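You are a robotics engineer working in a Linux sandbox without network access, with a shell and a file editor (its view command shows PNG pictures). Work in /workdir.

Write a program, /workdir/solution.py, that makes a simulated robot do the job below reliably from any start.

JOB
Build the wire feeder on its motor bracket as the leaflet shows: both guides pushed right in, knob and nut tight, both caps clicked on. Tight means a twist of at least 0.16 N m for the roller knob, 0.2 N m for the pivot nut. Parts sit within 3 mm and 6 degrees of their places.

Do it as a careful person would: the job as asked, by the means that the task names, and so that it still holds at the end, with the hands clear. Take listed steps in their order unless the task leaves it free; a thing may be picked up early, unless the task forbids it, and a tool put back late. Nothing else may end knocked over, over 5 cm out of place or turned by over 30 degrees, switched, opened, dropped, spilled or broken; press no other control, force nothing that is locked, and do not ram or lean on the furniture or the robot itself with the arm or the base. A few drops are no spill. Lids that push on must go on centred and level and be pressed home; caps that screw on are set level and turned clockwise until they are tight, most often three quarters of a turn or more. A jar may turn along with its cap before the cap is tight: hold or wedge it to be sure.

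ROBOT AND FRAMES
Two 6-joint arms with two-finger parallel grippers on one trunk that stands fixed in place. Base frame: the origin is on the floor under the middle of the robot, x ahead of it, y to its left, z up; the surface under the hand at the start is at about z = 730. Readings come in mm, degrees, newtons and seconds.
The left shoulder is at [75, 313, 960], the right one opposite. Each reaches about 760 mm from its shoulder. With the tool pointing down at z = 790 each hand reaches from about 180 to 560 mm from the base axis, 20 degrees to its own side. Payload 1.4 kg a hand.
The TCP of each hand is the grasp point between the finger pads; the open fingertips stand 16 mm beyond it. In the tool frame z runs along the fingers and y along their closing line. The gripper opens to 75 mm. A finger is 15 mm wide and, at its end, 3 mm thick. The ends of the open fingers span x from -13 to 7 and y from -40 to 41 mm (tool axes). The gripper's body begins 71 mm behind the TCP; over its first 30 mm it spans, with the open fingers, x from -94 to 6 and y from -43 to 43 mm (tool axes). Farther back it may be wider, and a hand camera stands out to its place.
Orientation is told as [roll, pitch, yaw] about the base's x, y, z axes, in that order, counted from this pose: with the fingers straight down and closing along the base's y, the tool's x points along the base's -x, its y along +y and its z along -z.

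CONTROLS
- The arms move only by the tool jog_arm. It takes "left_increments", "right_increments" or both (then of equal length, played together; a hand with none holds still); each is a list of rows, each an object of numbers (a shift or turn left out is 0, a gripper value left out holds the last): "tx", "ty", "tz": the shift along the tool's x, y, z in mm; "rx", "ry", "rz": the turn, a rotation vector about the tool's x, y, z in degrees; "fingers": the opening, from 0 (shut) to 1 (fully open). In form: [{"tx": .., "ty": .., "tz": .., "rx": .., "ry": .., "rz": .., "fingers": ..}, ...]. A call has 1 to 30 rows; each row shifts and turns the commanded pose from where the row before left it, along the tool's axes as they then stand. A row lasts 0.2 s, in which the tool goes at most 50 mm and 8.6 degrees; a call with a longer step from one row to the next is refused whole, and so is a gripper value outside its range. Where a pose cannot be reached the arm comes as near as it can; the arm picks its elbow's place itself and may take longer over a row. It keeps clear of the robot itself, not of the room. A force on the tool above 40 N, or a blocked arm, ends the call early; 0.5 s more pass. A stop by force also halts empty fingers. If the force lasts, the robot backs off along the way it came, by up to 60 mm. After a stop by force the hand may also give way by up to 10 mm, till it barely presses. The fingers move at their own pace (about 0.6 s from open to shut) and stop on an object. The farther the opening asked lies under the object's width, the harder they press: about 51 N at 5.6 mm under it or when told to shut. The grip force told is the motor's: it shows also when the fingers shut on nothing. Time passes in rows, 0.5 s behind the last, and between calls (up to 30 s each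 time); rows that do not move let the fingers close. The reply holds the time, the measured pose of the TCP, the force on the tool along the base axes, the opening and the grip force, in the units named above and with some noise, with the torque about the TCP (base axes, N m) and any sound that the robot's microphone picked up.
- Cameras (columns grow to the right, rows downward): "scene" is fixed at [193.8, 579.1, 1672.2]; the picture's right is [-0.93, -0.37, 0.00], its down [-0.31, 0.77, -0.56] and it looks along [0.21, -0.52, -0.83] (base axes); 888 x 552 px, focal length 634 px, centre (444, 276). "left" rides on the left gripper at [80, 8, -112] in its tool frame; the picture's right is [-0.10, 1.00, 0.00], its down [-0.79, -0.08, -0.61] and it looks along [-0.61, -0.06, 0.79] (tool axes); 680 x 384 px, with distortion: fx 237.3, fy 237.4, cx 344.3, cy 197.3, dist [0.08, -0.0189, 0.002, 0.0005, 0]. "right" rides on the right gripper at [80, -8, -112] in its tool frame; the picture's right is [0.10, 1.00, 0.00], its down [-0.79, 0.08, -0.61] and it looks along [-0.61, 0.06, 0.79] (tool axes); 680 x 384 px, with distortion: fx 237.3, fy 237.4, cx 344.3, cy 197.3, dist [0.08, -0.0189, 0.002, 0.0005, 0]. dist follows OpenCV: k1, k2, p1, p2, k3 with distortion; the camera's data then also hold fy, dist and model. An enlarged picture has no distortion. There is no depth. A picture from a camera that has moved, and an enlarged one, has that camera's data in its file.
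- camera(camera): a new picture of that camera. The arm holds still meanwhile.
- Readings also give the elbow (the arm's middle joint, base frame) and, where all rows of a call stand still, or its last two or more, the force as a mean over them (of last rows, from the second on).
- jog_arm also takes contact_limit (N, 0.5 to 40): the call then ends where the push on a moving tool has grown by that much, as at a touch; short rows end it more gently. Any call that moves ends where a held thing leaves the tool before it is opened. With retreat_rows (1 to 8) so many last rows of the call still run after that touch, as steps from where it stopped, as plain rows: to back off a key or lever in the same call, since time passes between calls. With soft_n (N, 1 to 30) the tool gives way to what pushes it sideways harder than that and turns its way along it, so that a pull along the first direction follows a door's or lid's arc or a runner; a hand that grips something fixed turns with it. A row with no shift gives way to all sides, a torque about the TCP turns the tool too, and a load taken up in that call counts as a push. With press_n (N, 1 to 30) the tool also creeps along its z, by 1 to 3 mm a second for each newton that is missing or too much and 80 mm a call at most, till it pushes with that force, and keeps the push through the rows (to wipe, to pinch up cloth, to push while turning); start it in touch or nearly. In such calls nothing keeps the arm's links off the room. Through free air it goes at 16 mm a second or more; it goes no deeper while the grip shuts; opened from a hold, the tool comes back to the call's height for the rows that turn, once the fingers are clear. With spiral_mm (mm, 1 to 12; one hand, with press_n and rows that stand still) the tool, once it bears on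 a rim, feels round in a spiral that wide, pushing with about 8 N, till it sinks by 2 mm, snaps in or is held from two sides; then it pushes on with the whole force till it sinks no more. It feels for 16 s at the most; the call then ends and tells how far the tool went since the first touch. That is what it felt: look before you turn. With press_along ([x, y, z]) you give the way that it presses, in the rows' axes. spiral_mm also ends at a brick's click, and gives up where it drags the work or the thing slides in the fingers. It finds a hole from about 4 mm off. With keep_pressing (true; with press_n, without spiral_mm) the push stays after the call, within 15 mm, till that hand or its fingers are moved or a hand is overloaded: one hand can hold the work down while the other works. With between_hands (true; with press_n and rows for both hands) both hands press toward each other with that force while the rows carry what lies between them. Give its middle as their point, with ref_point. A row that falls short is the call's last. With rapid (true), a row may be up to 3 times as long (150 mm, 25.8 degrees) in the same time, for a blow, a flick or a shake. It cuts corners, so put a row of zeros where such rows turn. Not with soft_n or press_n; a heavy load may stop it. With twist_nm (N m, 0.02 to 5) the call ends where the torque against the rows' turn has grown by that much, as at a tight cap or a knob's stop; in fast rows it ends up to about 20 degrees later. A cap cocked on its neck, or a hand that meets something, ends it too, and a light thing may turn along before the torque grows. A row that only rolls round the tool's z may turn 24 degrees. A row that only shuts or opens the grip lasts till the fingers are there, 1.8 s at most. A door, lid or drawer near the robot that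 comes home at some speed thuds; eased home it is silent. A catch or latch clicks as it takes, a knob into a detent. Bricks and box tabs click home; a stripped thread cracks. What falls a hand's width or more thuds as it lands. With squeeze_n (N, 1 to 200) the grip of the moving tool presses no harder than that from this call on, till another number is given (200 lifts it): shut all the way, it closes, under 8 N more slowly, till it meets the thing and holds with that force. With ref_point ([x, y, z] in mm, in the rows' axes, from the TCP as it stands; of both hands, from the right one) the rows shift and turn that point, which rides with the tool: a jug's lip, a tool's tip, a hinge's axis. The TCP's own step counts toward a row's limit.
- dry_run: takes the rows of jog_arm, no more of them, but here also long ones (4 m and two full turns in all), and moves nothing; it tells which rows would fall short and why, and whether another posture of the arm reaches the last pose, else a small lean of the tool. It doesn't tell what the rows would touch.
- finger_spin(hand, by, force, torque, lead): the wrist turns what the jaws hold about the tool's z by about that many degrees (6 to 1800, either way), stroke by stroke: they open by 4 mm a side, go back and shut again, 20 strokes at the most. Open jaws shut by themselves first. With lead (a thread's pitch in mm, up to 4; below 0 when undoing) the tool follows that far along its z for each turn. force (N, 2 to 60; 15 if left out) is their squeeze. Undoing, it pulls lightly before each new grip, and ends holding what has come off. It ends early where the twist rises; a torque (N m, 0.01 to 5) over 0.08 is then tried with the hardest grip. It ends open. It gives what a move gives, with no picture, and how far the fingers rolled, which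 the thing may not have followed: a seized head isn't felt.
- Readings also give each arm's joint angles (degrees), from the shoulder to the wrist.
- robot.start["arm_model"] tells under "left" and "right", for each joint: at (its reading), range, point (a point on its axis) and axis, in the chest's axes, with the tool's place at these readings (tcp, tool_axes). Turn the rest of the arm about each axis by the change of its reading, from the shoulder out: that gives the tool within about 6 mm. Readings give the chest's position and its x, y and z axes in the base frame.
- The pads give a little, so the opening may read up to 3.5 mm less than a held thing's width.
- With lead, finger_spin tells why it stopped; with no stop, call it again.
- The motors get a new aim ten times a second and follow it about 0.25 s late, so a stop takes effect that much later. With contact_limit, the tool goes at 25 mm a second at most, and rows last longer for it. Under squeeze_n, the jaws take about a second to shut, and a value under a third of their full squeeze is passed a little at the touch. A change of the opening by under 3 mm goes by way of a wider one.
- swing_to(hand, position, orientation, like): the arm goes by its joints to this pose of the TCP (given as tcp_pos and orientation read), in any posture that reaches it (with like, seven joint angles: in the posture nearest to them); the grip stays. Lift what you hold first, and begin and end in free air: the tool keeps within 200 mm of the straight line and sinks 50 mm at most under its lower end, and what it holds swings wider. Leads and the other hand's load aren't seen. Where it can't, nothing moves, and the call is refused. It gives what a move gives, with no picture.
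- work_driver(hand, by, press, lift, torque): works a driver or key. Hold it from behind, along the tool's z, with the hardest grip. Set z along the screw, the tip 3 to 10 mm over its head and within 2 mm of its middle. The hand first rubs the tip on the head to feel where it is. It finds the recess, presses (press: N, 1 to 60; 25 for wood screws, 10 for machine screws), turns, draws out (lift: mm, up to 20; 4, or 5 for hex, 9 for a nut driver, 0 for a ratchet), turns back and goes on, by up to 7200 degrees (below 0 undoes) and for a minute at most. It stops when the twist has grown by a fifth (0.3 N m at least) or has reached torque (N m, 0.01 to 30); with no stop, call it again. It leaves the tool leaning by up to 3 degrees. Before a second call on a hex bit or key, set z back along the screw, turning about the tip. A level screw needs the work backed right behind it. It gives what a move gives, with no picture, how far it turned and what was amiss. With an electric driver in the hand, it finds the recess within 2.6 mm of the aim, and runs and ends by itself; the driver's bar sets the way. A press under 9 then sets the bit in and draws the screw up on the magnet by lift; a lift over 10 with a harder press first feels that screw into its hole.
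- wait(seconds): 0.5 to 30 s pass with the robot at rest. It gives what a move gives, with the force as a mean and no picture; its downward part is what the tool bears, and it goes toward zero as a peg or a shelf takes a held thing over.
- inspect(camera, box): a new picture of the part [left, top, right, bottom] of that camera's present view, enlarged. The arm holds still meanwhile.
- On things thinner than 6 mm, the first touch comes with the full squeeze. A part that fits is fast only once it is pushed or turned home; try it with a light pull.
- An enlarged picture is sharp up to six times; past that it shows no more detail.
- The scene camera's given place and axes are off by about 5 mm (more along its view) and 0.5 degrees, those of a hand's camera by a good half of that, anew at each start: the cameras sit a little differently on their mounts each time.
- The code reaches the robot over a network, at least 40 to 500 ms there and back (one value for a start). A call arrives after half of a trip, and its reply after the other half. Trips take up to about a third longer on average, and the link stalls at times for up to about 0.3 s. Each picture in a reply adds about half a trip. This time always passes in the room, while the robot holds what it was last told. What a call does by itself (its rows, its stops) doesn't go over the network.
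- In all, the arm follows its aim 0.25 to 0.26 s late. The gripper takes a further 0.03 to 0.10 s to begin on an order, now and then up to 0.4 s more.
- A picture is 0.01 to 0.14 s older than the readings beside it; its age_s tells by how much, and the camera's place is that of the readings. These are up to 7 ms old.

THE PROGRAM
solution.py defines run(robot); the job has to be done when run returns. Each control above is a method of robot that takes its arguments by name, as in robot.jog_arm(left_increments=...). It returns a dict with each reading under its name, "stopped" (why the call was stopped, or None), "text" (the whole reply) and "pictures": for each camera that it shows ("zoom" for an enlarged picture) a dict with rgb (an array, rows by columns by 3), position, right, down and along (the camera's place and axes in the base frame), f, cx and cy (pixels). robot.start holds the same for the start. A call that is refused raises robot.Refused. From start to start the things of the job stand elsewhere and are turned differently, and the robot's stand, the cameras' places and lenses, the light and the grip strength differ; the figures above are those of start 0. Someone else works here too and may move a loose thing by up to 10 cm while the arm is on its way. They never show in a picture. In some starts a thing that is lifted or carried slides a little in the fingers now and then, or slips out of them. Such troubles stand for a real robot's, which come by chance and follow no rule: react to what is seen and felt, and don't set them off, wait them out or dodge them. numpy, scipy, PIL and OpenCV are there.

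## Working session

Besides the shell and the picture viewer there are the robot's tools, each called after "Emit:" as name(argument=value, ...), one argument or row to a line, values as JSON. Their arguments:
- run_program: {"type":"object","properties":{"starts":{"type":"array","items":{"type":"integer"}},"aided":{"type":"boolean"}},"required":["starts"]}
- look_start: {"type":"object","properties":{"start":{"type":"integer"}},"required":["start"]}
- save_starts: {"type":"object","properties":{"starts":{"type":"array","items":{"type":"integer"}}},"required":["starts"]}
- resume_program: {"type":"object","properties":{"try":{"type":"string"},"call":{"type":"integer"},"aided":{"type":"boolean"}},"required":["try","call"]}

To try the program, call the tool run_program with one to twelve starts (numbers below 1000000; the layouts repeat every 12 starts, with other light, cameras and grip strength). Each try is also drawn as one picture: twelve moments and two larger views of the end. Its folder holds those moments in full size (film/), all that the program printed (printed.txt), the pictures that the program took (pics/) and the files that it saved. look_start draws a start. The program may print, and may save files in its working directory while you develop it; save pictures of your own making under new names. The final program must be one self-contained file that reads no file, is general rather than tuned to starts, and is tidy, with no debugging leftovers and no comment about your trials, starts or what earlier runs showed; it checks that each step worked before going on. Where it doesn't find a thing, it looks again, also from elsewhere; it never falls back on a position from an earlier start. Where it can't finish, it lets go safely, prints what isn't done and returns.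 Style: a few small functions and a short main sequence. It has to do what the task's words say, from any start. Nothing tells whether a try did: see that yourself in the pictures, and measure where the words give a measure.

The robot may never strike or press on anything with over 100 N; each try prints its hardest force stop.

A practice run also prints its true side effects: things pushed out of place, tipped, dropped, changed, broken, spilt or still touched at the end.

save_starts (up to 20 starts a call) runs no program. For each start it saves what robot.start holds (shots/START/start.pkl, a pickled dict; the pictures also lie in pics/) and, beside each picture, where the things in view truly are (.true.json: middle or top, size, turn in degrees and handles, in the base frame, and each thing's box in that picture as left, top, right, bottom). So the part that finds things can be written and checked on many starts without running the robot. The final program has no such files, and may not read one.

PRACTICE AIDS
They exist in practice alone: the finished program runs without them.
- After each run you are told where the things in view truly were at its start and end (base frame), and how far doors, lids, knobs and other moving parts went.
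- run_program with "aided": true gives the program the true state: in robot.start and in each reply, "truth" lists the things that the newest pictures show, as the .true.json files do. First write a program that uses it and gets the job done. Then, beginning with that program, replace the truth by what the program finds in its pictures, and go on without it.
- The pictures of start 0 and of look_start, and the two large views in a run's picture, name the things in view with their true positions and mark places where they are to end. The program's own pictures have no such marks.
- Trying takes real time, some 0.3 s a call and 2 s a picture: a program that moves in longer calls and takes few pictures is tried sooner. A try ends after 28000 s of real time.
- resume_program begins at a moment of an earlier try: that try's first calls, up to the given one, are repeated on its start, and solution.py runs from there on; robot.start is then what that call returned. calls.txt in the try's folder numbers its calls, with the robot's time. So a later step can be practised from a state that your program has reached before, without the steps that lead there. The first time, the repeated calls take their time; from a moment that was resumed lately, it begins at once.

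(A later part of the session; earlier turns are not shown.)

```bash
cd /workdir/dev/src && cat 30_fit* 35_search* 37_colour* 40_arm*
```

```text
# ---------------------------------------------------------------------------------------------- edge fitting

class Picture:
    """An enlarged, and so undistorted, picture with the camera's pose and the fingers that cover part of it."""

    def __init__(self, data, camera, cover):
        self.camera, self.cover = camera, cover
        self.rgb = data['rgb'].astype(np.float32)
        self.focal = data['f']
        self.centre = np.array([data['cx'], data['cy']]) - 0.5
        self.size = np.array(self.rgb.shape[1::-1])

    def project(self, points):
        return points[..., :2] / np.maximum(points[..., 2:], 1.0) * self.focal + self.centre

    def on_level(self, pixel, height):
        """The point at this height that the pixel shows."""
        ray = self.camera[:3, :3] @ [*(pixel - self.centre), self.focal]
        return self.camera[:3, 3] + ray * (height - self.camera[2, 3]) / min(ray[2], -1)

    def scale_on_table(self):
        """Pixels per mm where the middle of the picture meets the table."""
        return max(0.5, self.focal / carry(inv(self.camera), self.on_level(self.size / 2, TABLE))[2])

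    def silhouette(self, shape, margin):
        """The pixels that show the shape or come within `margin` mm of it."""
        mask = np.zeros(self.rgb.shape[:2], np.uint8)
        for corners, _ in shape.solids:
            seen = carry(inv(self.camera), corners)
            if seen[:, 2].min() > 5:
                outline = cv2.convexHull(self.project(seen).round().astype(np.int32))
                cv2.fillConvexPoly(mask, outline, 1)
                cv2.polylines(mask, [outline], True, 1, 1 + int(2 * margin * self.focal / seen[:, 2].max()))
        return mask > 0

    def shows(self, pixels, margin=2):
        return np.all((pixels > margin) & (pixels < self.size - 1 - margin), -1)

    def steps_across(self, pixels, normals, reach):
        """Offsets and strengths (0 to 1) of the colour steps on short lines through the pixels."""
        pace = max(1.0, reach / 10)
        offsets = np.arange(-np.ceil(reach / pace) - 2, np.ceil(reach / pace) + 3) * pace
        smooth = cv2.GaussianBlur(self.rgb, (0, 0), 0.8 * pace)
        lines = pixels[:, None] + offsets[:, None] * normals[:, None]
        beside = 1.5 * pace * normals[:, None, ::-1] * [1, -1]
        colours = sum(cv2.remap(smooth, (lines + k * beside).astype(np.float32), None, cv2.INTER_LINEAR,
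                                borderMode=cv2.BORDER_REPLICATE) for k in (-1, 0, 1)) / 3
        slope = norm(colours[:, 2:] - colours[:, :-2], axis=2)
        before, here, after = slope[:, :-2], slope[:, 1:-1], slope[:, 2:]
        strength = np.where((here > before) & (here >= after), np.maximum(here - 5, 0), 0)
        finer = np.clip(0.5 * (after - before) / np.maximum(2 * here - before - after, 1e-6), -1, 1)
        return offsets[2:-2] + finer * pace, strength / (strength + 20)


def visible_edges(shape, pose, picture, cover, most=1500):
    """The shape's edge samples that the picture shows, with their pixels and normals; in the camera's frame."""
    eye = inv(pose)[:3, 3]
    points, tangents = shape.outline(eye)
    kept = np.flatnonzero(picture.shows(picture.project(carry(pose, points))))
    kept = kept[::1 + len(kept) // most]
    kept = kept[~shape.hides(points[kept], eye) & ~cover.hides(carry(pose, points[kept]), np.zeros(3))]
    pixels = picture.project(carry(pose, points[kept]))
    along = unit(picture.project(carry(pose, points[kept] + 0.1 * tangents[kept])) - pixels)
    return points[kept], pixels, along[:, ::-1] * [1, -1]


class EdgeSearch:
    """The colour steps that a picture has near each of some edge samples."""

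    def __init__(self, picture, samples, pose, reach):
        self.picture = picture
        self.points, self.pixels, self.normals = samples
        self.scale = picture.focal / carry(pose, self.points)[:, 2:]
        usual = np.median(self.scale)
        offsets, self.strengths = picture.steps_across(self.pixels, self.normals * self.scale / usual, max(3, reach * usual))
        self.offsets = offsets * self.scale / usual

    def match(self, pose, spread):
        """For each sample: how far its likeliest edge lies (mm), its weight, and how a small step moves it."""
        seen = carry(pose, self.points)
        gaps = self.offsets - np.sum((self.picture.project(seen) - self.pixels) * self.normals, 1, keepdims=True)
        likely = self.strengths * np.exp(-0.5 * (gaps / np.maximum(spread * self.scale, 0.6)) ** 2)
        best = np.arange(len(gaps)), likely.argmax(1)
        push = np.c_[self.normals, -np.sum(self.normals * seen[:, :2], 1) / seen[:, 2]]
        push = (push * self.picture.focal / seen[:, 2:] / self.scale) @ pose[:3, :3]
        return (gaps / self.scale)[best], likely[best], np.c_[push, np.radians(np.cross(self.points, push))]


def fit_edges(shape, guess, picture, reach, doubt, cover):
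    """Moves a shape onto the picture's edges; returns its pose in the camera's frame and how well it fits (0 to 1).

    `reach` is how far off the edges may lie, `doubt` how far off the guess may be along and about the shape's
    own axes, and `cover` what else stands before the camera.
    """
    pose, quality = guess, 0.0
    hold = np.diag(1 / np.square(doubt, dtype=float))
    for span in np.geomspace(reach, 0.6, 2 + int(np.log2(reach / 0.6))):
        samples = visible_edges(shape, pose, picture, cover)
        if len(samples[0]) < 10:
            return guess, 0.0
        search = EdgeSearch(picture, samples, pose, span)
        for spread in span * np.array([0.6, 0.45, 0.35, 0.25]):
            gaps, weights, moves = search.match(pose, spread)
            weighted = moves.T * weights / (4 * spread) ** 2
            strayed = to_step(inv(guess) @ pose)
            pose = pose @ from_step(np.linalg.solve(weighted @ moves + hold, weighted @ gaps - hold @ strayed))
            quality = np.minimum(2 * weights, 1).mean()
    return pose, quality
def edge_maps(picture, shrink, border):
    """How strongly each place of the shrunk picture looks like an edge, for eight directions."""
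    small = cv2.resize(picture.rgb, None, fx=shrink, fy=shrink, interpolation=cv2.INTER_AREA)
    slope = (cv2.Sobel(small, -1, 1, 0) + 1j * cv2.Sobel(small, -1, 0, 1)) / 4
    doubled = np.sum(slope ** 2, 2)
    strength = np.maximum(np.sqrt(np.abs(doubled)) - 5, 0)
    maps = []
    for angle in np.arange(8) * np.pi / 4:
        fitting = strength / (strength + 20) * np.maximum(np.cos(np.angle(doubled) - angle), 0) ** 2
        maps.append(np.pad(cv2.GaussianBlur(cv2.dilate(fitting, np.ones((3, 3))) + fitting, (0, 0), 0.7), border))
    return np.array(maps, np.float32) / 2


def slide_onto_edges(shape, guesses, picture, slack, grain, cover):
    """Slides each guess across the view, by up to `slack`, to where it matches best; the best comes first."""
    shrink = min(1.0, guesses[0][2, 3] / picture.focal / grain)
    span = int(slack / grain) + 1
    windows = sliding_window_view(edge_maps(picture, shrink, span + 1), (2 * span + 1,) * 2, (1, 2))
    scored = []
    for guess in guesses:
        points, pixels, normals = visible_edges(shape, guess, picture, cover, most=240)
        if len(points) >= 10:
            ways = np.round(np.arctan2(normals[:, 1], normals[:, 0]) * 8 / np.pi).astype(int) % 8
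            columns, rows = (pixels * shrink).astype(int).T + 1
            _, score, _, best = cv2.minMaxLoc(windows[ways, rows, columns].sum(0) / (len(points) + 5))
            across = (np.array(best) - span) / shrink * carry(guess, points)[:, 2].mean() / picture.focal
            scored.append((score, shift(*across, 0) @ guess))
    return [guess for _, guess in sorted(scored, key=lambda entry: -entry[0])]


def best_fit(shape, guesses, picture, slack, doubt, cover=Shape(), grain=0.6, tries=3):
    """The pose near one of the guesses at which the shape fits the picture best, and how well it does."""
    to_camera = inv(picture.camera)
    cover = (cover + picture.cover).at(to_camera)
    starts = slide_onto_edges(shape, to_camera @ guesses, picture, slack, grain, cover)[:tries]
    fits = [fit_edges(shape, start, picture, reach * grain, doubt, cover) for start in starts for reach in (2, 5)]
    pose, quality = max(fits, key=lambda fit: fit[1], default=(HERE, 0.0))
    return picture.camera @ pose, quality
# ---------------------------------------------------------------------------------------------- knowing the parts

def colour_map(picture, cover):
    """The colour of each pixel, or HIDDEN behind the cover. The camera's cast is taken from the wood and the boards."""
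    logs = np.log(cv2.GaussianBlur(picture.rgb, (0, 0), 1.0) + 6)
    tints = logs[..., ::2] - logs[..., 1:2]
    casts = np.vstack([tints[::4, ::4].reshape(-1, 2) - usual for usual in ((0.11, -0.26), (-0.35, -0.155))])
    casts = casts[np.abs(casts).max(1) < 0.13]
    red, blue = np.moveaxis(tints - (np.median(casts, 0) if len(casts) > 1000 else 0), 2, 0)
    rules = {HIDDEN: picture.silhouette(cover + picture.cover, 3), BLUE: (blue > 0.28) & (blue - red > 0.68),
             RED: red > 0.4 + 0.3 * np.maximum(-0.55 - blue, 0), YELLOW: blue < -0.5,
             GREEN: red + 0.5 * blue < -0.24, GREY: blue - 0.4 * red > -0.12}
    return np.select(list(rules.values()), list(rules), WOOD).astype(np.uint8)


def blobs(picture, colours, crowding):
    """Colour, place and area (mm2) of the patches that may be parts; `crowding` limits that colour round them."""
    scale = picture.scale_on_table()
    for colour in (BLUE, RED, YELLOW, GREY):
        mask = (colours == colour).astype(np.float32)
        if colour == GREY:
            mask = (cv2.GaussianBlur(mask, (0, 0), 3 * scale) > 0.6) & (cv2.blur(mask, (int(70 * scale),) * 2) < crowding)
        mask = cv2.morphologyEx(mask.astype(np.uint8), cv2.MORPH_CLOSE, np.ones((int(8 * scale),) * 2))
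        _, _, stats, middles = cv2.connectedComponentsWithStats(mask)
        for count, middle in zip(stats[1:, cv2.CC_STAT_AREA], middles[1:]):
            place = picture.on_level(middle, TABLE + 14)
            area = count * (carry(inv(picture.camera), place)[2] / picture.focal) ** 2
            if 25 < area < 4000 and 140 < place[0] < 740 and abs(place[1]) < 600:
                yield colour, place, area


def resting_turns(part):
    """The ways in which the part can lie on a flat table, but for its turn about the vertical."""
    hull = ConvexHull(part.corners)
    heights = -(hull.equations[:, :3] @ part.middle + hull.equations[:, 3])
    downs = []
    for height, down in sorted(zip(heights, hull.equations[:, :3]), key=lambda face: face[1][2]):
        steady = np.max(hull.equations @ [*(part.middle + height * down), 1]) < 1e-3 and height < 17
        down = np.array([np.hypot(*down[:2]), 0, down[2]]) if part.round else down
        if steady and not (part.height and down[2] > 0.1) and all(angle_between(down, other) > 20 for other in downs):
            downs.append(down)
    return [aimed(HERE, down + 1e-6 * X, -Z) for down in downs]


def laid(part, rotation, place):
    """The part's pose with this rotation, its mark over `place` and its lowest point level with that."""
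    mark, lowest = carry(rotation, part.mark), carry(rotation, part.corners)[:, 2].min()
    return shift(place - [mark[0], mark[1], lowest]) @ rotation


def guesses_at(part, eye, place, floor):
    """The poses in which the part may lie or lean on the floor, if the eye sees its mark in line with the place."""
    leaning = [turn(Y, tilt) for tilt in (22, 45, 158)[:2 if part.height else 3]] if part.size < 40 else []
    for rest in resting_turns(part) + leaning:
        count = 1 + int((12 + 0.35 * part.size) * (np.hypot(*rest[:2, 2]) if part.round else 1))
        for heading in np.arange(count) * 360 / count:
            pose = laid(part, turn(Z, heading) @ rest, floor * Z)
            mark = carry(pose, part.mark)
            yield shift(eye + (place - eye) * (mark[2] - eye[2]) / (place[2] - eye[2]) - mark) @ pose


def likeness(part, pose, picture, colours):
    """How much more of the part's colour there is inside its outline than just outside (0 to 1)."""
    inside, wider = (picture.silhouette(part.shape.at(pose), margin) & (colours != HIDDEN) for margin in (0, 4))
    own = np.isin(colours, (part.colour, GREY if part.colour == RED else part.colour))
    contrast = own[inside].sum() / (inside.sum() + 50) - own[wider & ~inside].sum() / (wider.sum() - inside.sum() + 1)
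    return np.clip(contrast / 0.6, 0, 1)


def settle(part, pose, picture, slack, cover):
    """Fits a loose part from the pose and from a few that lean and turn a little otherwise."""
    leans = [HERE] + [turn(axis, angle) for axis in spokes(6) for angle in (7, 14)]
    guesses = [about(carry(pose, part.middle), turn(Z, heading) @ lean) @ pose
               for heading in ((0, -4, 4) if part.size > 40 else [0]) for lean in leans]
    doubt = (6, 6, 6, 8, 8, 0.001 if part.round else 8)
    return best_fit(part.shape, guesses, picture, slack, doubt, cover, 0.4 + part.size / 200, 4)


def recognise(part, picture, colours, cover, place, hints=(), floor=TABLE + 5):
    """The pose in which the part fits best at a blob or near a hint, and how sure that is (0 to 1)."""
    guesses = list(guesses_at(part, picture.camera[:3, 3], place, floor))
    doubt = (6, 6, 6, 8, 8, 0.001 if part.round else 8)
    fits = [best_fit(part.shape, guesses, picture, 12 + part.size / 6, doubt, cover, 0.5 + part.size / 100, 5)]
    if fits[0][1] > 0.15:
        fits.append(settle(part, fits[0][0], picture, 5, cover))
    fits += [settle(part, hint, picture, 12, cover) for hint in hints]
    rated = []
    for pose, quality in fits:
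        afloat = max(0, abs(carry(pose, part.corners)[:, 2].min() - floor) - 10)
        rated.append((pose, quality * likeness(part, pose, picture, colours) * np.exp(-(afloat / 12) ** 2)))
    return max(rated, key=lambda fit: fit[1])
# ---------------------------------------------------------------------------------------------- the arms

DOWN = np.diag([-1.0, 1, -1, 1])
WRIST_TO_TCP = np.array([44, 0, 166.3])
UPPER_ARM, FOREARM, FOREARM_BEND, WRIST_LINK = 264, np.hypot(245, 60), np.arctan2(60, 245), 74
PLATFORM_MIDDLE, PLATFORM_HALF_SIZE, PLATFORM_MARGIN = np.array([0, 0, 823]), np.array([130, 600, 29]), 43
HAND_CORNERS = np.array([(x, side * y, z) for side in (-1, 1)
                         for x, y, z in ((0, 46, 4), (88, 8, -127), (-90, 55, -68), (-54, 0, -205), (4, 54, -58))])
JOINT_RANGES = np.array([[-100, 100], [-60, 115], [22, 172], [-88, 88], [-88, 88], [-118, 118]])
JOINT_STIFFNESS = np.radians([80, 80, 80, 20, 10, 10])


def tool_pose(root, joints):
    """The tool's pose, for one set of joint angles or many, of the arm that stands at `root`."""
    heading, shoulder, elbow, wrist, lean, roll = np.radians(np.nan_to_num(joints)).reshape(-1, 6).T
    pitch = shoulder + elbow + wrist - np.pi
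    reach = (20j + UPPER_ARM * np.exp(1j * shoulder) + FOREARM * np.exp(1j * (shoulder + elbow - FOREARM_BEND))
             - WRIST_LINK * np.exp(1j * pitch))
    poses = np.tile(HERE, (len(pitch), 1, 1))
    poses[:, :3, 3] = root + np.c_[reach.imag * np.cos(heading), reach.imag * np.sin(heading), reach.real]
    poses[:, :3, :3] = (Rotation.from_euler('ZYX', np.c_[heading, pitch, lean])
                        * Rotation.from_rotvec(np.outer(roll, Z))).as_matrix()
    return (poses @ DOWN @ shift(WRIST_TO_TCP)).reshape(*np.shape(joints)[:-1], 4, 4)


def joints_for(root, poses):
    """The joint angles for one tool pose or many; NaN where a pose is out of reach."""
    wrist = poses[..., :3, 3] - poses[..., :3, :3] @ WRIST_TO_TCP - root
    heading = np.arctan2(wrist[..., 1], wrist[..., 0])
    cos, sin = np.cos(heading)[..., None], np.sin(heading)[..., None]
    axes = poses[..., :3, :3] * [-1, 1, -1]
    ahead, aside = cos * axes[..., 0, :] + sin * axes[..., 1, :], cos * axes[..., 1, :] - sin * axes[..., 0, :]
    pitch = np.arctan2(ahead[..., 2], axes[..., 2, 2])
    out = np.hypot(wrist[..., 0], wrist[..., 1]) - 20 + WRIST_LINK * np.sin(pitch)
    up = wrist[..., 2] + WRIST_LINK * np.cos(pitch)
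    with np.errstate(invalid='ignore'):
        bend = np.arccos((out ** 2 + up ** 2 - UPPER_ARM ** 2 - FOREARM ** 2) / (2 * UPPER_ARM * FOREARM))
    shoulder = np.arctan2(out, up) - np.arctan2(FOREARM * np.sin(bend), UPPER_ARM + FOREARM * np.cos(bend))
    elbow = bend + FOREARM_BEND
    lean, roll = np.arcsin(np.clip(-aside[..., 2], -1, 1)), np.arctan2(aside[..., 0], aside[..., 1])
    return np.degrees(np.stack([heading, shoulder, elbow, pitch - shoulder - elbow + np.pi, lean, roll], -1))


def camera_pose(data):
    pose = shift(data['position'])
    pose[:3, :3] = Rotation.from_matrix(np.transpose([data['right'], data['down'], data['along']])).as_matrix()
    return pose


class Hand:
    """An arm with its gripper and camera. Its poses and joints are the readings, corrected by `offsets`."""

    def __init__(self, robot, name):
        self.robot, self.name, self.side = robot, name, 1 if name == 'left' else -1
        self.root = self.told_root = np.array([60.0, 300 * self.side, 960])
        self.offsets = np.zeros(6)
        self.friction, self.sag = np.array([0.22, 0.85, 0.35, 0.4, 0.35, 0.35]), np.zeros(6)
        self.bulk = HAND_POINTS
        self.lens = robot.start['pictures'][name]
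        self.note(robot.start)
        self.ordered = self.motors
        self.mount = inv(self.pose) @ camera_pose(self.lens)

    def note(self, reply):
        told = {key: reply[f'{self.name}_{key}'] for key in ('tcp_pos', 'orientation', 'gripper_width')}
        axes = Rotation.from_euler('xyz', told['orientation'], degrees=True).as_rotvec(degrees=True)
        self.motors = joints_for(self.told_root, shift(told['tcp_pos']) @ turn(axes) @ DOWN)
        self.opening, self.reply = told['gripper_width'], reply

    @property
    def joints(self):
        return self.motors + self.offsets

    @property
    def pose(self):
        return tool_pose(self.root, self.joints)

    def leeway(self, poses):
        """What these tool poses leave to spare: degrees in the joints, or mm at the robot's own platform."""
        motors = joints_for(self.root, poses) - self.offsets
        corners = placed(tool_pose(self.told_root, motors), HAND_CORNERS)
        gap = norm(np.maximum(np.abs(corners - PLATFORM_MIDDLE) - PLATFORM_HALF_SIZE, 0), axis=-1).min(-1)
        spare = np.minimum(motors - JOINT_RANGES[:, 0], JOINT_RANGES[:, 1] - motors).min(-1)
        return np.nan_to_num(np.minimum(spare, gap - PLATFORM_MARGIN), nan=-90)

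    def send(self, orders, **options):
        """Leads the motors' aim through these joint angles, in as many rows as that takes."""
        aims = [self.ordered]
        for order in orders:
            step = to_step(inv(tool_pose(self.told_root, aims[-1])) @ tool_pose(self.told_root, order))
            aims += list(np.linspace(aims[-1], order, 2 + int(max(norm(step[:3]) / 46, norm(step[3:]) / 8.2)))[1:])
        for first in range(0, len(aims) - 1, 30):
            batch = aims[first:first + 31]
            steps = [to_step(inv(a) @ b) for a, b in itertools.pairwise(tool_pose(self.told_root, aim) for aim in batch)]
            rows = [dict(zip(('tx', 'ty', 'tz', 'rx', 'ry', 'rz'), step.tolist())) for step in steps]
            self.ordered = batch[-1]
            self.jog(rows, **options)

    def jog(self, rows, **options):
        self.note(self.robot.jog_arm(**{f'{self.name}_increments': rows}, **options))
        if self.reply['stopped']:
            self.ordered = self.motors + self.sag
            raise Trouble(self.reply['stopped'])

    def drive(self, path, force=None, **options):
        """Follows a path of joint angles, aiming ahead by what friction, sag and the wanted force take.

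        Moves through free air (with no force given) refine what is known of friction and sag.
        """
        ways = np.clip(np.diff([self.joints, *path], axis=0) * len(path) / 0.1, -1, 1)
        orders = path - self.offsets + self.sag + ways * self.friction
        if force is not None:
            nudged = tool_pose(self.root, path[-1] + np.eye(6)) - tool_pose(self.root, path[-1])
            orders += np.degrees(nudged[:, :3, 3]) @ force / 1000 / JOINT_STIFFNESS
        self.send(orders, **options)
        if force is None:
            short = np.clip(path[-1] - self.joints, -1.5, 1.5)
            self.sag = np.clip(self.sag + 0.3 * short, -4, 4)
            self.friction = np.clip(self.friction + 0.1 * short.clip(-0.5, 0.5) * ways[-1], 0.1, 1.5)

    def follow(self, poses, **options):
        poses = np.array(poses)
        within = self.leeway(poses) > -2
        if not within[-1]:
            raise Trouble(f'the {self.name} hand cannot reach that far')
        self.drive(joints_for(self.root, poses[within]), **options)

    def move(self, pose, pace=25, **options):
        """Goes straight to a pose, by `pace` mm a row."""
        start = self.pose
        step = to_step(inv(start) @ pose)
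        shares = np.linspace(0, 1, 2 + int(max(norm(step[:3]) / pace, norm(step[3:]) / 6)))[1:]
        self.follow([start @ from_step(share * step) for share in shares], **options)

    def home_in(self, pose):
        """Goes the last few mm to a pose, and again till the readings agree with it."""
        for _ in range(4):
            self.move(pose, pace=5, force=np.zeros(3))
            log('at grip', to_step(inv(pose) @ self.pose))
            if norm((self.pose - pose)[:3, 3] * [0.7, 0.7, 1]) < 1.2:
                break

    def raised(self, pose, height=TABLE):
        """A pose above this one with the whole hand over `height`, leant and shifted as the arm's reach demands."""
        pose = shift(0, 0, max(0, height - carry(pose, self.bulk)[:, 2].min())) @ pose
        if self.leeway(pose) > 0:
            return pose
        inward = unit((self.root - pose[:3, 3]) * [1, 1, 0])
        options = np.array([shift(back * way) @ about(pose[:3, 3], turn(np.cross(Z, way), lean)) @ pose
                            for back in (0, 20, 40, 80) for lean in (0, 4, 8, 14, 22, 32, 45) for way in (inward, X)])
        return options[np.argmax(np.minimum(self.leeway(options), 0))]

    def travel(self, pose, height=TABLE + 125):
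        """Goes to a pose by way of the given height: straight up, across by the joints, and straight down."""
        up, down = self.raised(self.pose, height), self.raised(pose, height)
        ends = joints_for(self.root, np.array([self.pose, up, down, pose]))
        across = np.linspace(ends[1], ends[2], 2 + int(norm(ends[2] - ends[1]) / 8))
        across = [self.raised(tool_pose(self.root, joints), height - 5) for joints in across]
        rise, descent = ([low @ from_step(share * to_step(inv(low) @ high)) for share in (0.08, 0.3, 0.65)]
                         if norm(high - low) > 5 else [] for low, high in ((self.pose, up), (pose, down)))
        self.follow(rise + across + descent[::-1] + [pose])

    def lift(self, by):
        self.move(self.raised(shift(by * Z) @ self.pose), pace=12)

    def open_to(self, width):
        self.jog([{'fingers': float(np.clip(width / 75, 0, 1))}])

    def shut(self, squeeze=200):
        self.jog([{'fingers': 0}], squeeze_n=squeeze)

    def relax(self):
        """Takes the push off whatever the tool bears on."""
        self.send([self.motors + self.sag])

    def let_go(self):
        self.relax()
        self.open_to(self.opening + 10)
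        self.bulk = HAND_POINTS

    def snap(self, points, margin):
        """A picture that shows these points and `margin` mm round them, as large as it can."""
        camera, lens = self.pose @ self.mount, self.lens
        seen = carry(inv(camera), points)
        seen = np.vstack([seen + margin * side for side in (X, -X, Y, -Y)])
        rays = np.clip(seen / np.maximum(seen[:, 2:], 1), [-1.3, -0.8, 1], [1.3, 0.8, 1])
        matrix = np.array([[lens['f'], 0, lens['cx']], [0, lens['fy'], lens['cy']], [0, 0, 1]])
        pixels = cv2.projectPoints(rays, np.zeros(3), np.zeros(3), matrix, np.array(lens['dist']))[0][:, 0]
        whole = np.array(lens['rgb'].shape[1::-1])
        half = whole / 2 * np.clip(np.max(np.ptp(pixels, axis=0) / whole), 1 / 6, 1)
        middle = np.clip((pixels.min(0) + pixels.max(0)) / 2, half, whole - half)
        reply = self.robot.inspect(camera=self.name, box=[*(middle - half).tolist(), *(middle + half).tolist()])
        return Picture(reply['pictures']['zoom'], camera, fingers_shape(self.opening).at(self.pose))


def finger_points(opening, section, spacing):
    """Points over both faces of both fingers, between one cross-section and the next."""
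    low, high = finger_sections(opening)[section:section + 2]
    rows = np.linspace(low, high, 1 + int(abs(high[0, 2] - low[0, 2]) / spacing))
    points = np.vstack([np.linspace(row[:2], row[2:], 2 + int(np.ptp(row[:, 0]) / spacing)).reshape(-1, 3) for row in rows])
    return np.vstack([points, points * [1, -1, 1]])


BODY_POINTS = np.vstack([finger_points(45, 1, 19), list(itertools.product((-94, -44, 6), (-45, 0, 45), (-71, -100))),
                         list(itertools.product((74, 102), (-22, 22), (-108, -134)))])
HAND_POINTS = np.vstack([BODY_POINTS, [(0, -40, 16), (0, 40, 16)]])
```

```bash
cd /workdir/dev/src && cat 45_* 50_* 55_*
```

```text
# ---------------------------------------------------------------------------------------------- the table top

class Ground:
    """A map of how high the table, the boards and their cradles stand; NaN where none of them has been seen."""
    CELL, CORNER = 2.0, np.array([100, -700])

    def __init__(self):
        self.levels = np.full((350, 700), np.nan)
        self.places = np.dstack([np.moveaxis(np.indices(self.levels.shape), 0, 2) * self.CELL + self.CORNER,
                                 np.full(self.levels.shape, TABLE + 10)])
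        self.filled = self.unseen = self.room = self.boards = self.tops = np.zeros(self.levels.shape)

    def learn(self, picture, colours):
        grey = np.log(picture.rgb[..., 1] + 6)
        size = picture.scale_on_table()
        bumps = np.abs(cv2.GaussianBlur(grey, (0, 0), 0.5 * size) - cv2.GaussianBlur(grey, (0, 0), 1.2 * size)) > 0.035
        wood = ndimage.minimum_filter(colours == WOOD, 3 + int(2 * size))
        inner = ndimage.minimum_filter(colours == GREEN, int(7 * size)) & ~ndimage.maximum_filter(wood, int(20 * size))
        cradles = ndimage.maximum_filter(bumps & inner, int(4 * size))
        levels = np.select([cradles, colours == GREEN, wood], [23, 10, 0], np.nan)
        seen = carry(inv(picture.camera), self.places)
        pixels = picture.project(seen)
        shown = picture.shows(pixels) & (norm(seen, axis=2) < 520)
        found = levels[tuple(pixels[shown].round().astype(int).T[::-1])]
        self.levels[shown] = np.where(np.isnan(found), self.levels[shown], found)
        self.unseen, nearest = ndimage.distance_transform_edt(np.isnan(self.levels), self.CELL, return_indices=True)
        self.filled = self.levels[tuple(nearest)]
        self.room = sum(ndimage.distance_transform_edt((self.filled == level) & (self.unseen < 5), self.CELL)
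                        for level in (0, 10))
        self.boards = ndimage.minimum_filter(np.minimum(self.filled, 10), 5)
        self.tops = self.filled + np.clip(2 * self.unseen - 40, 0, 200) * (self.places[..., 0] > 590)

    def under(self, points, layer):
        """What a layer of the map holds under these points."""
        cells = np.clip((points[..., :2] - self.CORNER) / self.CELL + 0.5, 0, np.subtract(layer.shape, 1)).astype(int)
        return layer[cells[..., 0], cells[..., 1]]
# ---------------------------------------------------------------------------------------------- the bench

PLATE = np.array([(x, y, z) for x in (-55, 55) for y in (-58, 58) for z in (66, 85)], float)


class Bench:
    """What is known of the work: the hands, the bracket with all that is on it, and the loose parts."""

    def __init__(self, robot):
        self.hands = [Hand(robot, 'left'), Hand(robot, 'right')]
        self.parts, self.mounted = leaflet(), []
        self.bare_bracket, self.bracket = bracket_shape(), None
        self.ground = Ground()

    def assembly(self, but=None):
        return self.bare_bracket + joined(part.shape.plain().at(part.seat) for part in self.mounted if part is not but)

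    def loose(self):
        return [part for part in self.parts if part not in self.mounted]

    def obstacles(self, but=None):
        loose = [part.shape.plain().at(part.pose) for part in self.loose() if part.pose is not None and part is not but]
        return joined([self.assembly().plain().at(self.bracket), *loose])

    def make_way_for(self, hand):
        for other in self.hands:
            if other is not hand:
                park(other)


def park(hand):
    place = shift(230, 440 * hand.side, 960) @ turn(Z, 40 * hand.side) @ DOWN
    if norm(hand.pose[:3, 3] - place[:3, 3]) > 30:
        hand.travel(place)


def calibrate_mount(hand):
    """Finds where the camera sits on the hand, from how it sees the open fingers."""
    edges = finger_edges(hand.opening)
    picture = hand.snap(carry(hand.pose, edges.edges[:, 0]), 5)
    picture.cover = Shape()
    guesses = [hand.pose @ shift(x, 0, -x) for x in (0, -3, 3)]
    tool, quality = best_fit(edges, guesses, picture, 10, (6, 6, 6, 0.001, 0.001, 0.001))
    log('mount', hand.name, to_step(inv(hand.pose) @ tool), quality)
    if quality > 0.4:
        hand.mount = inv(tool) @ picture.camera


def spot_bracket(shape, picture):
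    """The bracket's likeliest pose in a wide picture, and how well it fits there."""
    scale = picture.scale_on_table()
    dark = (colour_map(picture, Shape()) == GREY) & (picture.rgb.mean(2) < 110)
    near, far = (cv2.blur(dark.astype(np.float32), (int(span * scale),) * 2) for span in (130, 260))
    score, best = near - 0.7 * far, (HERE, 0.0)
    for _ in range(3):
        pixel = cv2.minMaxLoc(score)[3]
        cv2.circle(score, pixel, int(60 * scale), -1, -1)
        place = picture.on_level(np.array(pixel), TABLE + 35) - 35 * Z
        guesses = [shift(place) @ turn(Z, heading) for heading in range(0, 360, 5)]
        fit = best_fit(shape, guesses, picture, 45, (15, 15, 15, 5, 5, 5), grain=2.5, tries=6)
        best = max(best, fit, key=lambda fit: fit[1])
        if best[1] > 0.55:
            break
    return best


def find_bracket(bench):
    for ahead, hand in itertools.product((340, 270, 420), bench.hands):
        bench.make_way_for(hand)
        hand.travel(hand.raised(shift(ahead, 80 * hand.side, 950) @ turn(Y, -15) @ DOWN, TABLE + 165), TABLE + 165)
        area = [(ahead + x, y * hand.side, TABLE + 50) for x in (-60, 260) for y in (-220, 200)]
        pose, quality = spot_bracket(bench.assembly(), hand.snap(area, 0))
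        log('spot', pose[:3, 3], quality)
        if quality > 0.45:
            bench.bracket = pose
            return
    raise Trouble('the bracket is not to be found')


def see_bracket(bench, hand, cover=Shape(), slack=6):
    """Finds the bracket near where it was, and else further off."""
    best = HERE, 0.0
    for slack, headings in ((slack, [0]), (max(slack, 40), range(-21, 22, 3))):
        picture = hand.snap(carry(bench.bracket, PLATE), slack)
        guesses = [bench.bracket @ turn(Z, heading) for heading in headings]
        fit = best_fit(bench.assembly(), guesses, picture, slack, (9, 9, 9, 3, 3, 3), cover, grain=1 + slack / 40)
        best = max(best, fit, key=lambda fit: fit[1])
        if best[1] > 0.55:
            break
    pose, quality = best
    log('bracket', hand.name, to_step(inv(bench.bracket) @ pose), quality)
    if quality < 0.38:
        raise Trouble('the bracket is not where it was')
    bench.bracket = pose
    for part in bench.mounted:
        if not part.round:
            see_swing(bench, part, picture, cover)


def swing_of(part):
    """How far the arm or the lever stands turned on its post, counterclockwise."""
    return to_step(inv(part.home) @ part.seat)[5]


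def see_swing(bench, part, picture, cover):
    """Finds how the arm or the lever sits on its post, and moves the seats on it along."""
    cover = cover + bench.assembly(but=part).at(bench.bracket)
    guesses = [bench.bracket @ part.home @ turn(Z, angle) for angle in [swing_of(part), *np.arange(-9, 5, 1.5)]]
    pose, quality = best_fit(part.shape, guesses, picture, 1, (1, 1, 1, 0.5, 0.5, 3), cover)
    log('swing', part.name, to_step(inv(bench.bracket @ part.home) @ pose), quality)
    if quality > 0.35:
        for other in bench.parts:
            if other is part or other.rides == part.name:
                other.seat = inv(bench.bracket) @ pose @ inv(part.home) @ other.home


def bracket_views(hand, bracket, count):
    """Tool poses from which the camera sees the bracket, in postures as unlike each other as can be."""
    top = carry(bracket, 70 * Z)
    heading = np.degrees(np.arctan2(top[1] - 300 * hand.side, top[0] - 60))
    poses = np.array([shift(top) @ turn(Z, heading) @ turn(Y, -lean) @ turn(X, aside) @ turn(Z, roll) @ DOWN @ shift(back)
                      for lean in (0, 15, -15, 30) for aside in (0, -15, 15) for roll in (0, -80, 80)
                      for back in ((-20, 0, -95), (90, 0, -110))])
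    poses = poses[(hand.leeway(poses) > 8) & [carry(pose, HAND_POINTS)[:, 2].min() > TABLE + 125 for pose in poses]]
    joints, chosen = joints_for(hand.root, poses) * [2, 2, 1, 1, 2, 1], [0]
    while len(chosen) < count:
        chosen.append(norm(joints[:, None] - joints[chosen], axis=2).min(1).argmax())
    return poses[[0] + sorted(chosen[1:], key=lambda k: joints[k, 5])]


def fit_offsets(bench, sightings):
    """Finds the arms' offsets with which all sightings agree on one level bracket, and the tips stay near their readings."""
    def level(place):
        return shift(place[0], place[1], TABLE) @ turn(Z, place[2])

    def misfits(values):
        errors = dict(zip(bench.hands, values[3:].reshape(2, 9)))
        gaps = [error / [15, 8, 6, 1, 1, 1, 4, 3, 4] for error in errors.values()]
        for hand, motors, seen in sightings:
            tool = tool_pose(hand.told_root + errors[hand][:3], motors + errors[hand][3:])
            gaps.append(to_step(inv(level(values) @ shift(70 * Z)) @ tool @ seen @ shift(70 * Z)) * [1, 1, 1, 3, 3, 3])
            gaps.append((tool - tool_pose(hand.told_root, motors))[:3, 3] / 25)
        return np.concatenate(gaps)

    heading = np.degrees(np.arctan2(bench.bracket[1, 0], bench.bracket[0, 0]))
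    found = least_squares(misfits, np.r_[bench.bracket[:2, 3], heading, np.zeros(18)], loss='soft_l1', f_scale=2)
    bench.bracket = level(found.x)
    for hand, error in zip(bench.hands, found.x[3:].reshape(2, 9)):
        hand.root, hand.offsets = hand.told_root + error[:3], error[3:]
    log('offsets', found.x, found.fun[18:].reshape(-1, 9)[:, :6].std(0))


def calibrate(bench):
    sightings = []
    for hand in bench.hands:
        bench.make_way_for(hand)
        for view in bracket_views(hand, bench.bracket, 6):
            first = all(other is not hand for other, *_ in sightings)
            hand.travel(hand.raised(view, TABLE + 165) if first else view)
            if first:
                calibrate_mount(hand)
            see_bracket(bench, hand, slack=45 if first else 20)
            sightings.append((hand, hand.motors, inv(hand.pose) @ bench.bracket))
            fit_offsets(bench, sightings)


# ---------------------------------------------------------------------------------------------- finding the parts

DOUBTFUL, SURE = 0.2, 0.45


def identify(bench, hand, suspects, place, floor):
    """Looks closely at a blob and notes the suspect that fits it best, unless that fitted better elsewhere."""
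    cover, best = bench.assembly().at(bench.bracket), (None, None, DOUBTFUL)
    for large in (False, True):
        group = [part for part in suspects if (part.size > 70) == large]
        if group and best[2] < 0.55:
            picture = hand.snap([place], 95 if large else 38)
            colours = colour_map(picture, cover)
            fits = [(part, *recognise(part, picture, colours, cover, place, floor=floor)) for part in group]
            log('blob', place, [(part.name, round(float(sure), 2)) for part, _, sure in fits])
            best = max(best, *fits, key=lambda fit: fit[2])
    part, pose, sure = best
    if part and sure > part.sure:
        part.pose, part.sure = pose, sure


def search(bench, hand, area, crowding):
    """Maps an area of the table and looks in it for the parts that are not surely known."""
    picture = hand.snap(area, 0)
    colours = colour_map(picture, bench.assembly().at(bench.bracket))
    bench.ground.learn(picture, colours)
    for colour, place, _ in blobs(picture, colours, crowding):
        suspects = [part for part in bench.loose() if part.colour == colour]
        known = joined(part.shape.plain().at(part.pose) for part in bench.loose() if part.sure > SURE)
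        on_table = bench.ground.under(place, bench.ground.unseen) < 22
        if on_table and known.distance(place, 20) > 12 and any(part.sure < SURE for part in suspects):
            identify(bench, hand, suspects, place, TABLE + 5)


def survey(bench, wanted=None, crowding=0.6):
    """Searches the whole table, or till the wanted part is found."""
    for hand in bench.hands[::-1]:
        bench.make_way_for(hand)
        hand.open_to(75)
        for ahead, lean, near, far in ((230, 0, 150, 350), (380, 5, 320, 520), (490, 18, 480, 690)):
            hand.travel(hand.raised(shift(ahead, 240 * hand.side, 945) @ turn(Y, -lean) @ DOWN, TABLE))
            for span in ((-50, 270), (230, 550)):
                search(bench, hand, [(x, y * hand.side, TABLE + 10) for x in (near, far) for y in span], crowding)
                if wanted and wanted.sure > SURE:
                    return


def viewpoints(bench, place, distance):
    """Hands and tool poses from which a place can be seen: the nearer hand first, and each from several sides."""
    for hand in sorted(bench.hands, key=lambda hand: norm(place - hand.root)):
        heading = np.degrees(np.arctan2(*(place - hand.root)[1::-1]))
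        for roll in (0, 75, -75):
            poses = np.array([shift(place) @ turn(Z, heading) @ turn(Y, -lean) @ turn(Z, roll) @ shift(distance * Z) @ DOWN
                              for lean in (0, 15, 30, 40)])
            for pose in poses[hand.leeway(poses) > 3][:1]:
                yield hand, hand.raised(pose, TABLE + 125)


def find_again(bench, part):
    """Looks for a part round where it was last, from several sides, and then all over the table."""
    if part.pose is not None:
        place = carry(part.pose, part.middle) * [1, 1, 0] + TABLE * Z
        for hand, pose in itertools.islice(viewpoints(bench, place, 200), 4):
            bench.make_way_for(hand)
            hand.travel(pose)
            hand.open_to(75)
            search(bench, hand, place + 130 * spokes(8), 0.7)
            if part.sure:
                return
    survey(bench, part, crowding=1.1)
    if not part.sure:
        raise Trouble(f'the {part.name} is not to be found')


def spun(part, pose, across):
    """A round part's pose, spun so that its y comes nearest to the given direction."""
    x, y, _ = across @ pose[:3, :3]
    return pose @ turn(Z, np.degrees(np.arctan2(-x, y))) if part.round else pose


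def see_loose(bench, hand, part):
    """Measures a loose part anew from close by, with the ground round it."""
    picture = hand.snap(carry(part.pose, part.corners), 20)
    cover = bench.obstacles(but=part)
    colours = colour_map(picture, cover)
    bench.ground.learn(picture, colours)
    pose, sure = recognise(part, picture, colours, cover, carry(part.pose, part.mark), [part.pose])
    log('loose', part.name, pose[:3, 3], pose[:3, 2], 'moved', pose[:3, 3] - part.pose[:3, 3], sure)
    if sure < max(DOUBTFUL, part.sure / 2):
        part.sure = 0
        raise Trouble(f'the {part.name} is not where it was')
    part.pose, part.sure = spun(part, pose, part.pose[:3, 1]), sure


def see_held(hand, part, held):
    """The part's pose in the tool's frame, measured near where it is thought to be, and else further off."""
    if hand.opening < part.width - 5:
        raise Trouble(f'the {part.name} has slipped out')
    doubt = (4, 0.5, 4, 0.5, 5, 0.001 if part.round else 5)
    best = HERE, 0.0
    for slack, swings in ((4, (0, -6, 6)), (10, range(-48, 49, 6))):
        picture = hand.snap(carry(hand.pose @ held, part.corners), slack + 2)
        spins = [0] if part.round else np.array(swings) / 2
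        guesses = [hand.pose @ about(11 * Z, turn(Y, tilt)) @ held @ turn(Z, spin) for tilt in swings for spin in spins]
        best = max(best, best_fit(part.shape, guesses, picture, slack, doubt), key=lambda fit: fit[1])
        if best[1] > 0.45:
            break
    pose, quality = best
    log('held', part.name, (inv(hand.pose) @ pose)[:3, 3], to_step(inv(hand.pose @ held) @ pose), quality)
    if quality < DOUBTFUL:
        raise Trouble(f'the {part.name} is not to be seen between the fingers')
    hand.bulk = np.vstack([HAND_POINTS, carry(inv(hand.pose) @ pose, part.corners)])
    return inv(hand.pose) @ pose
```

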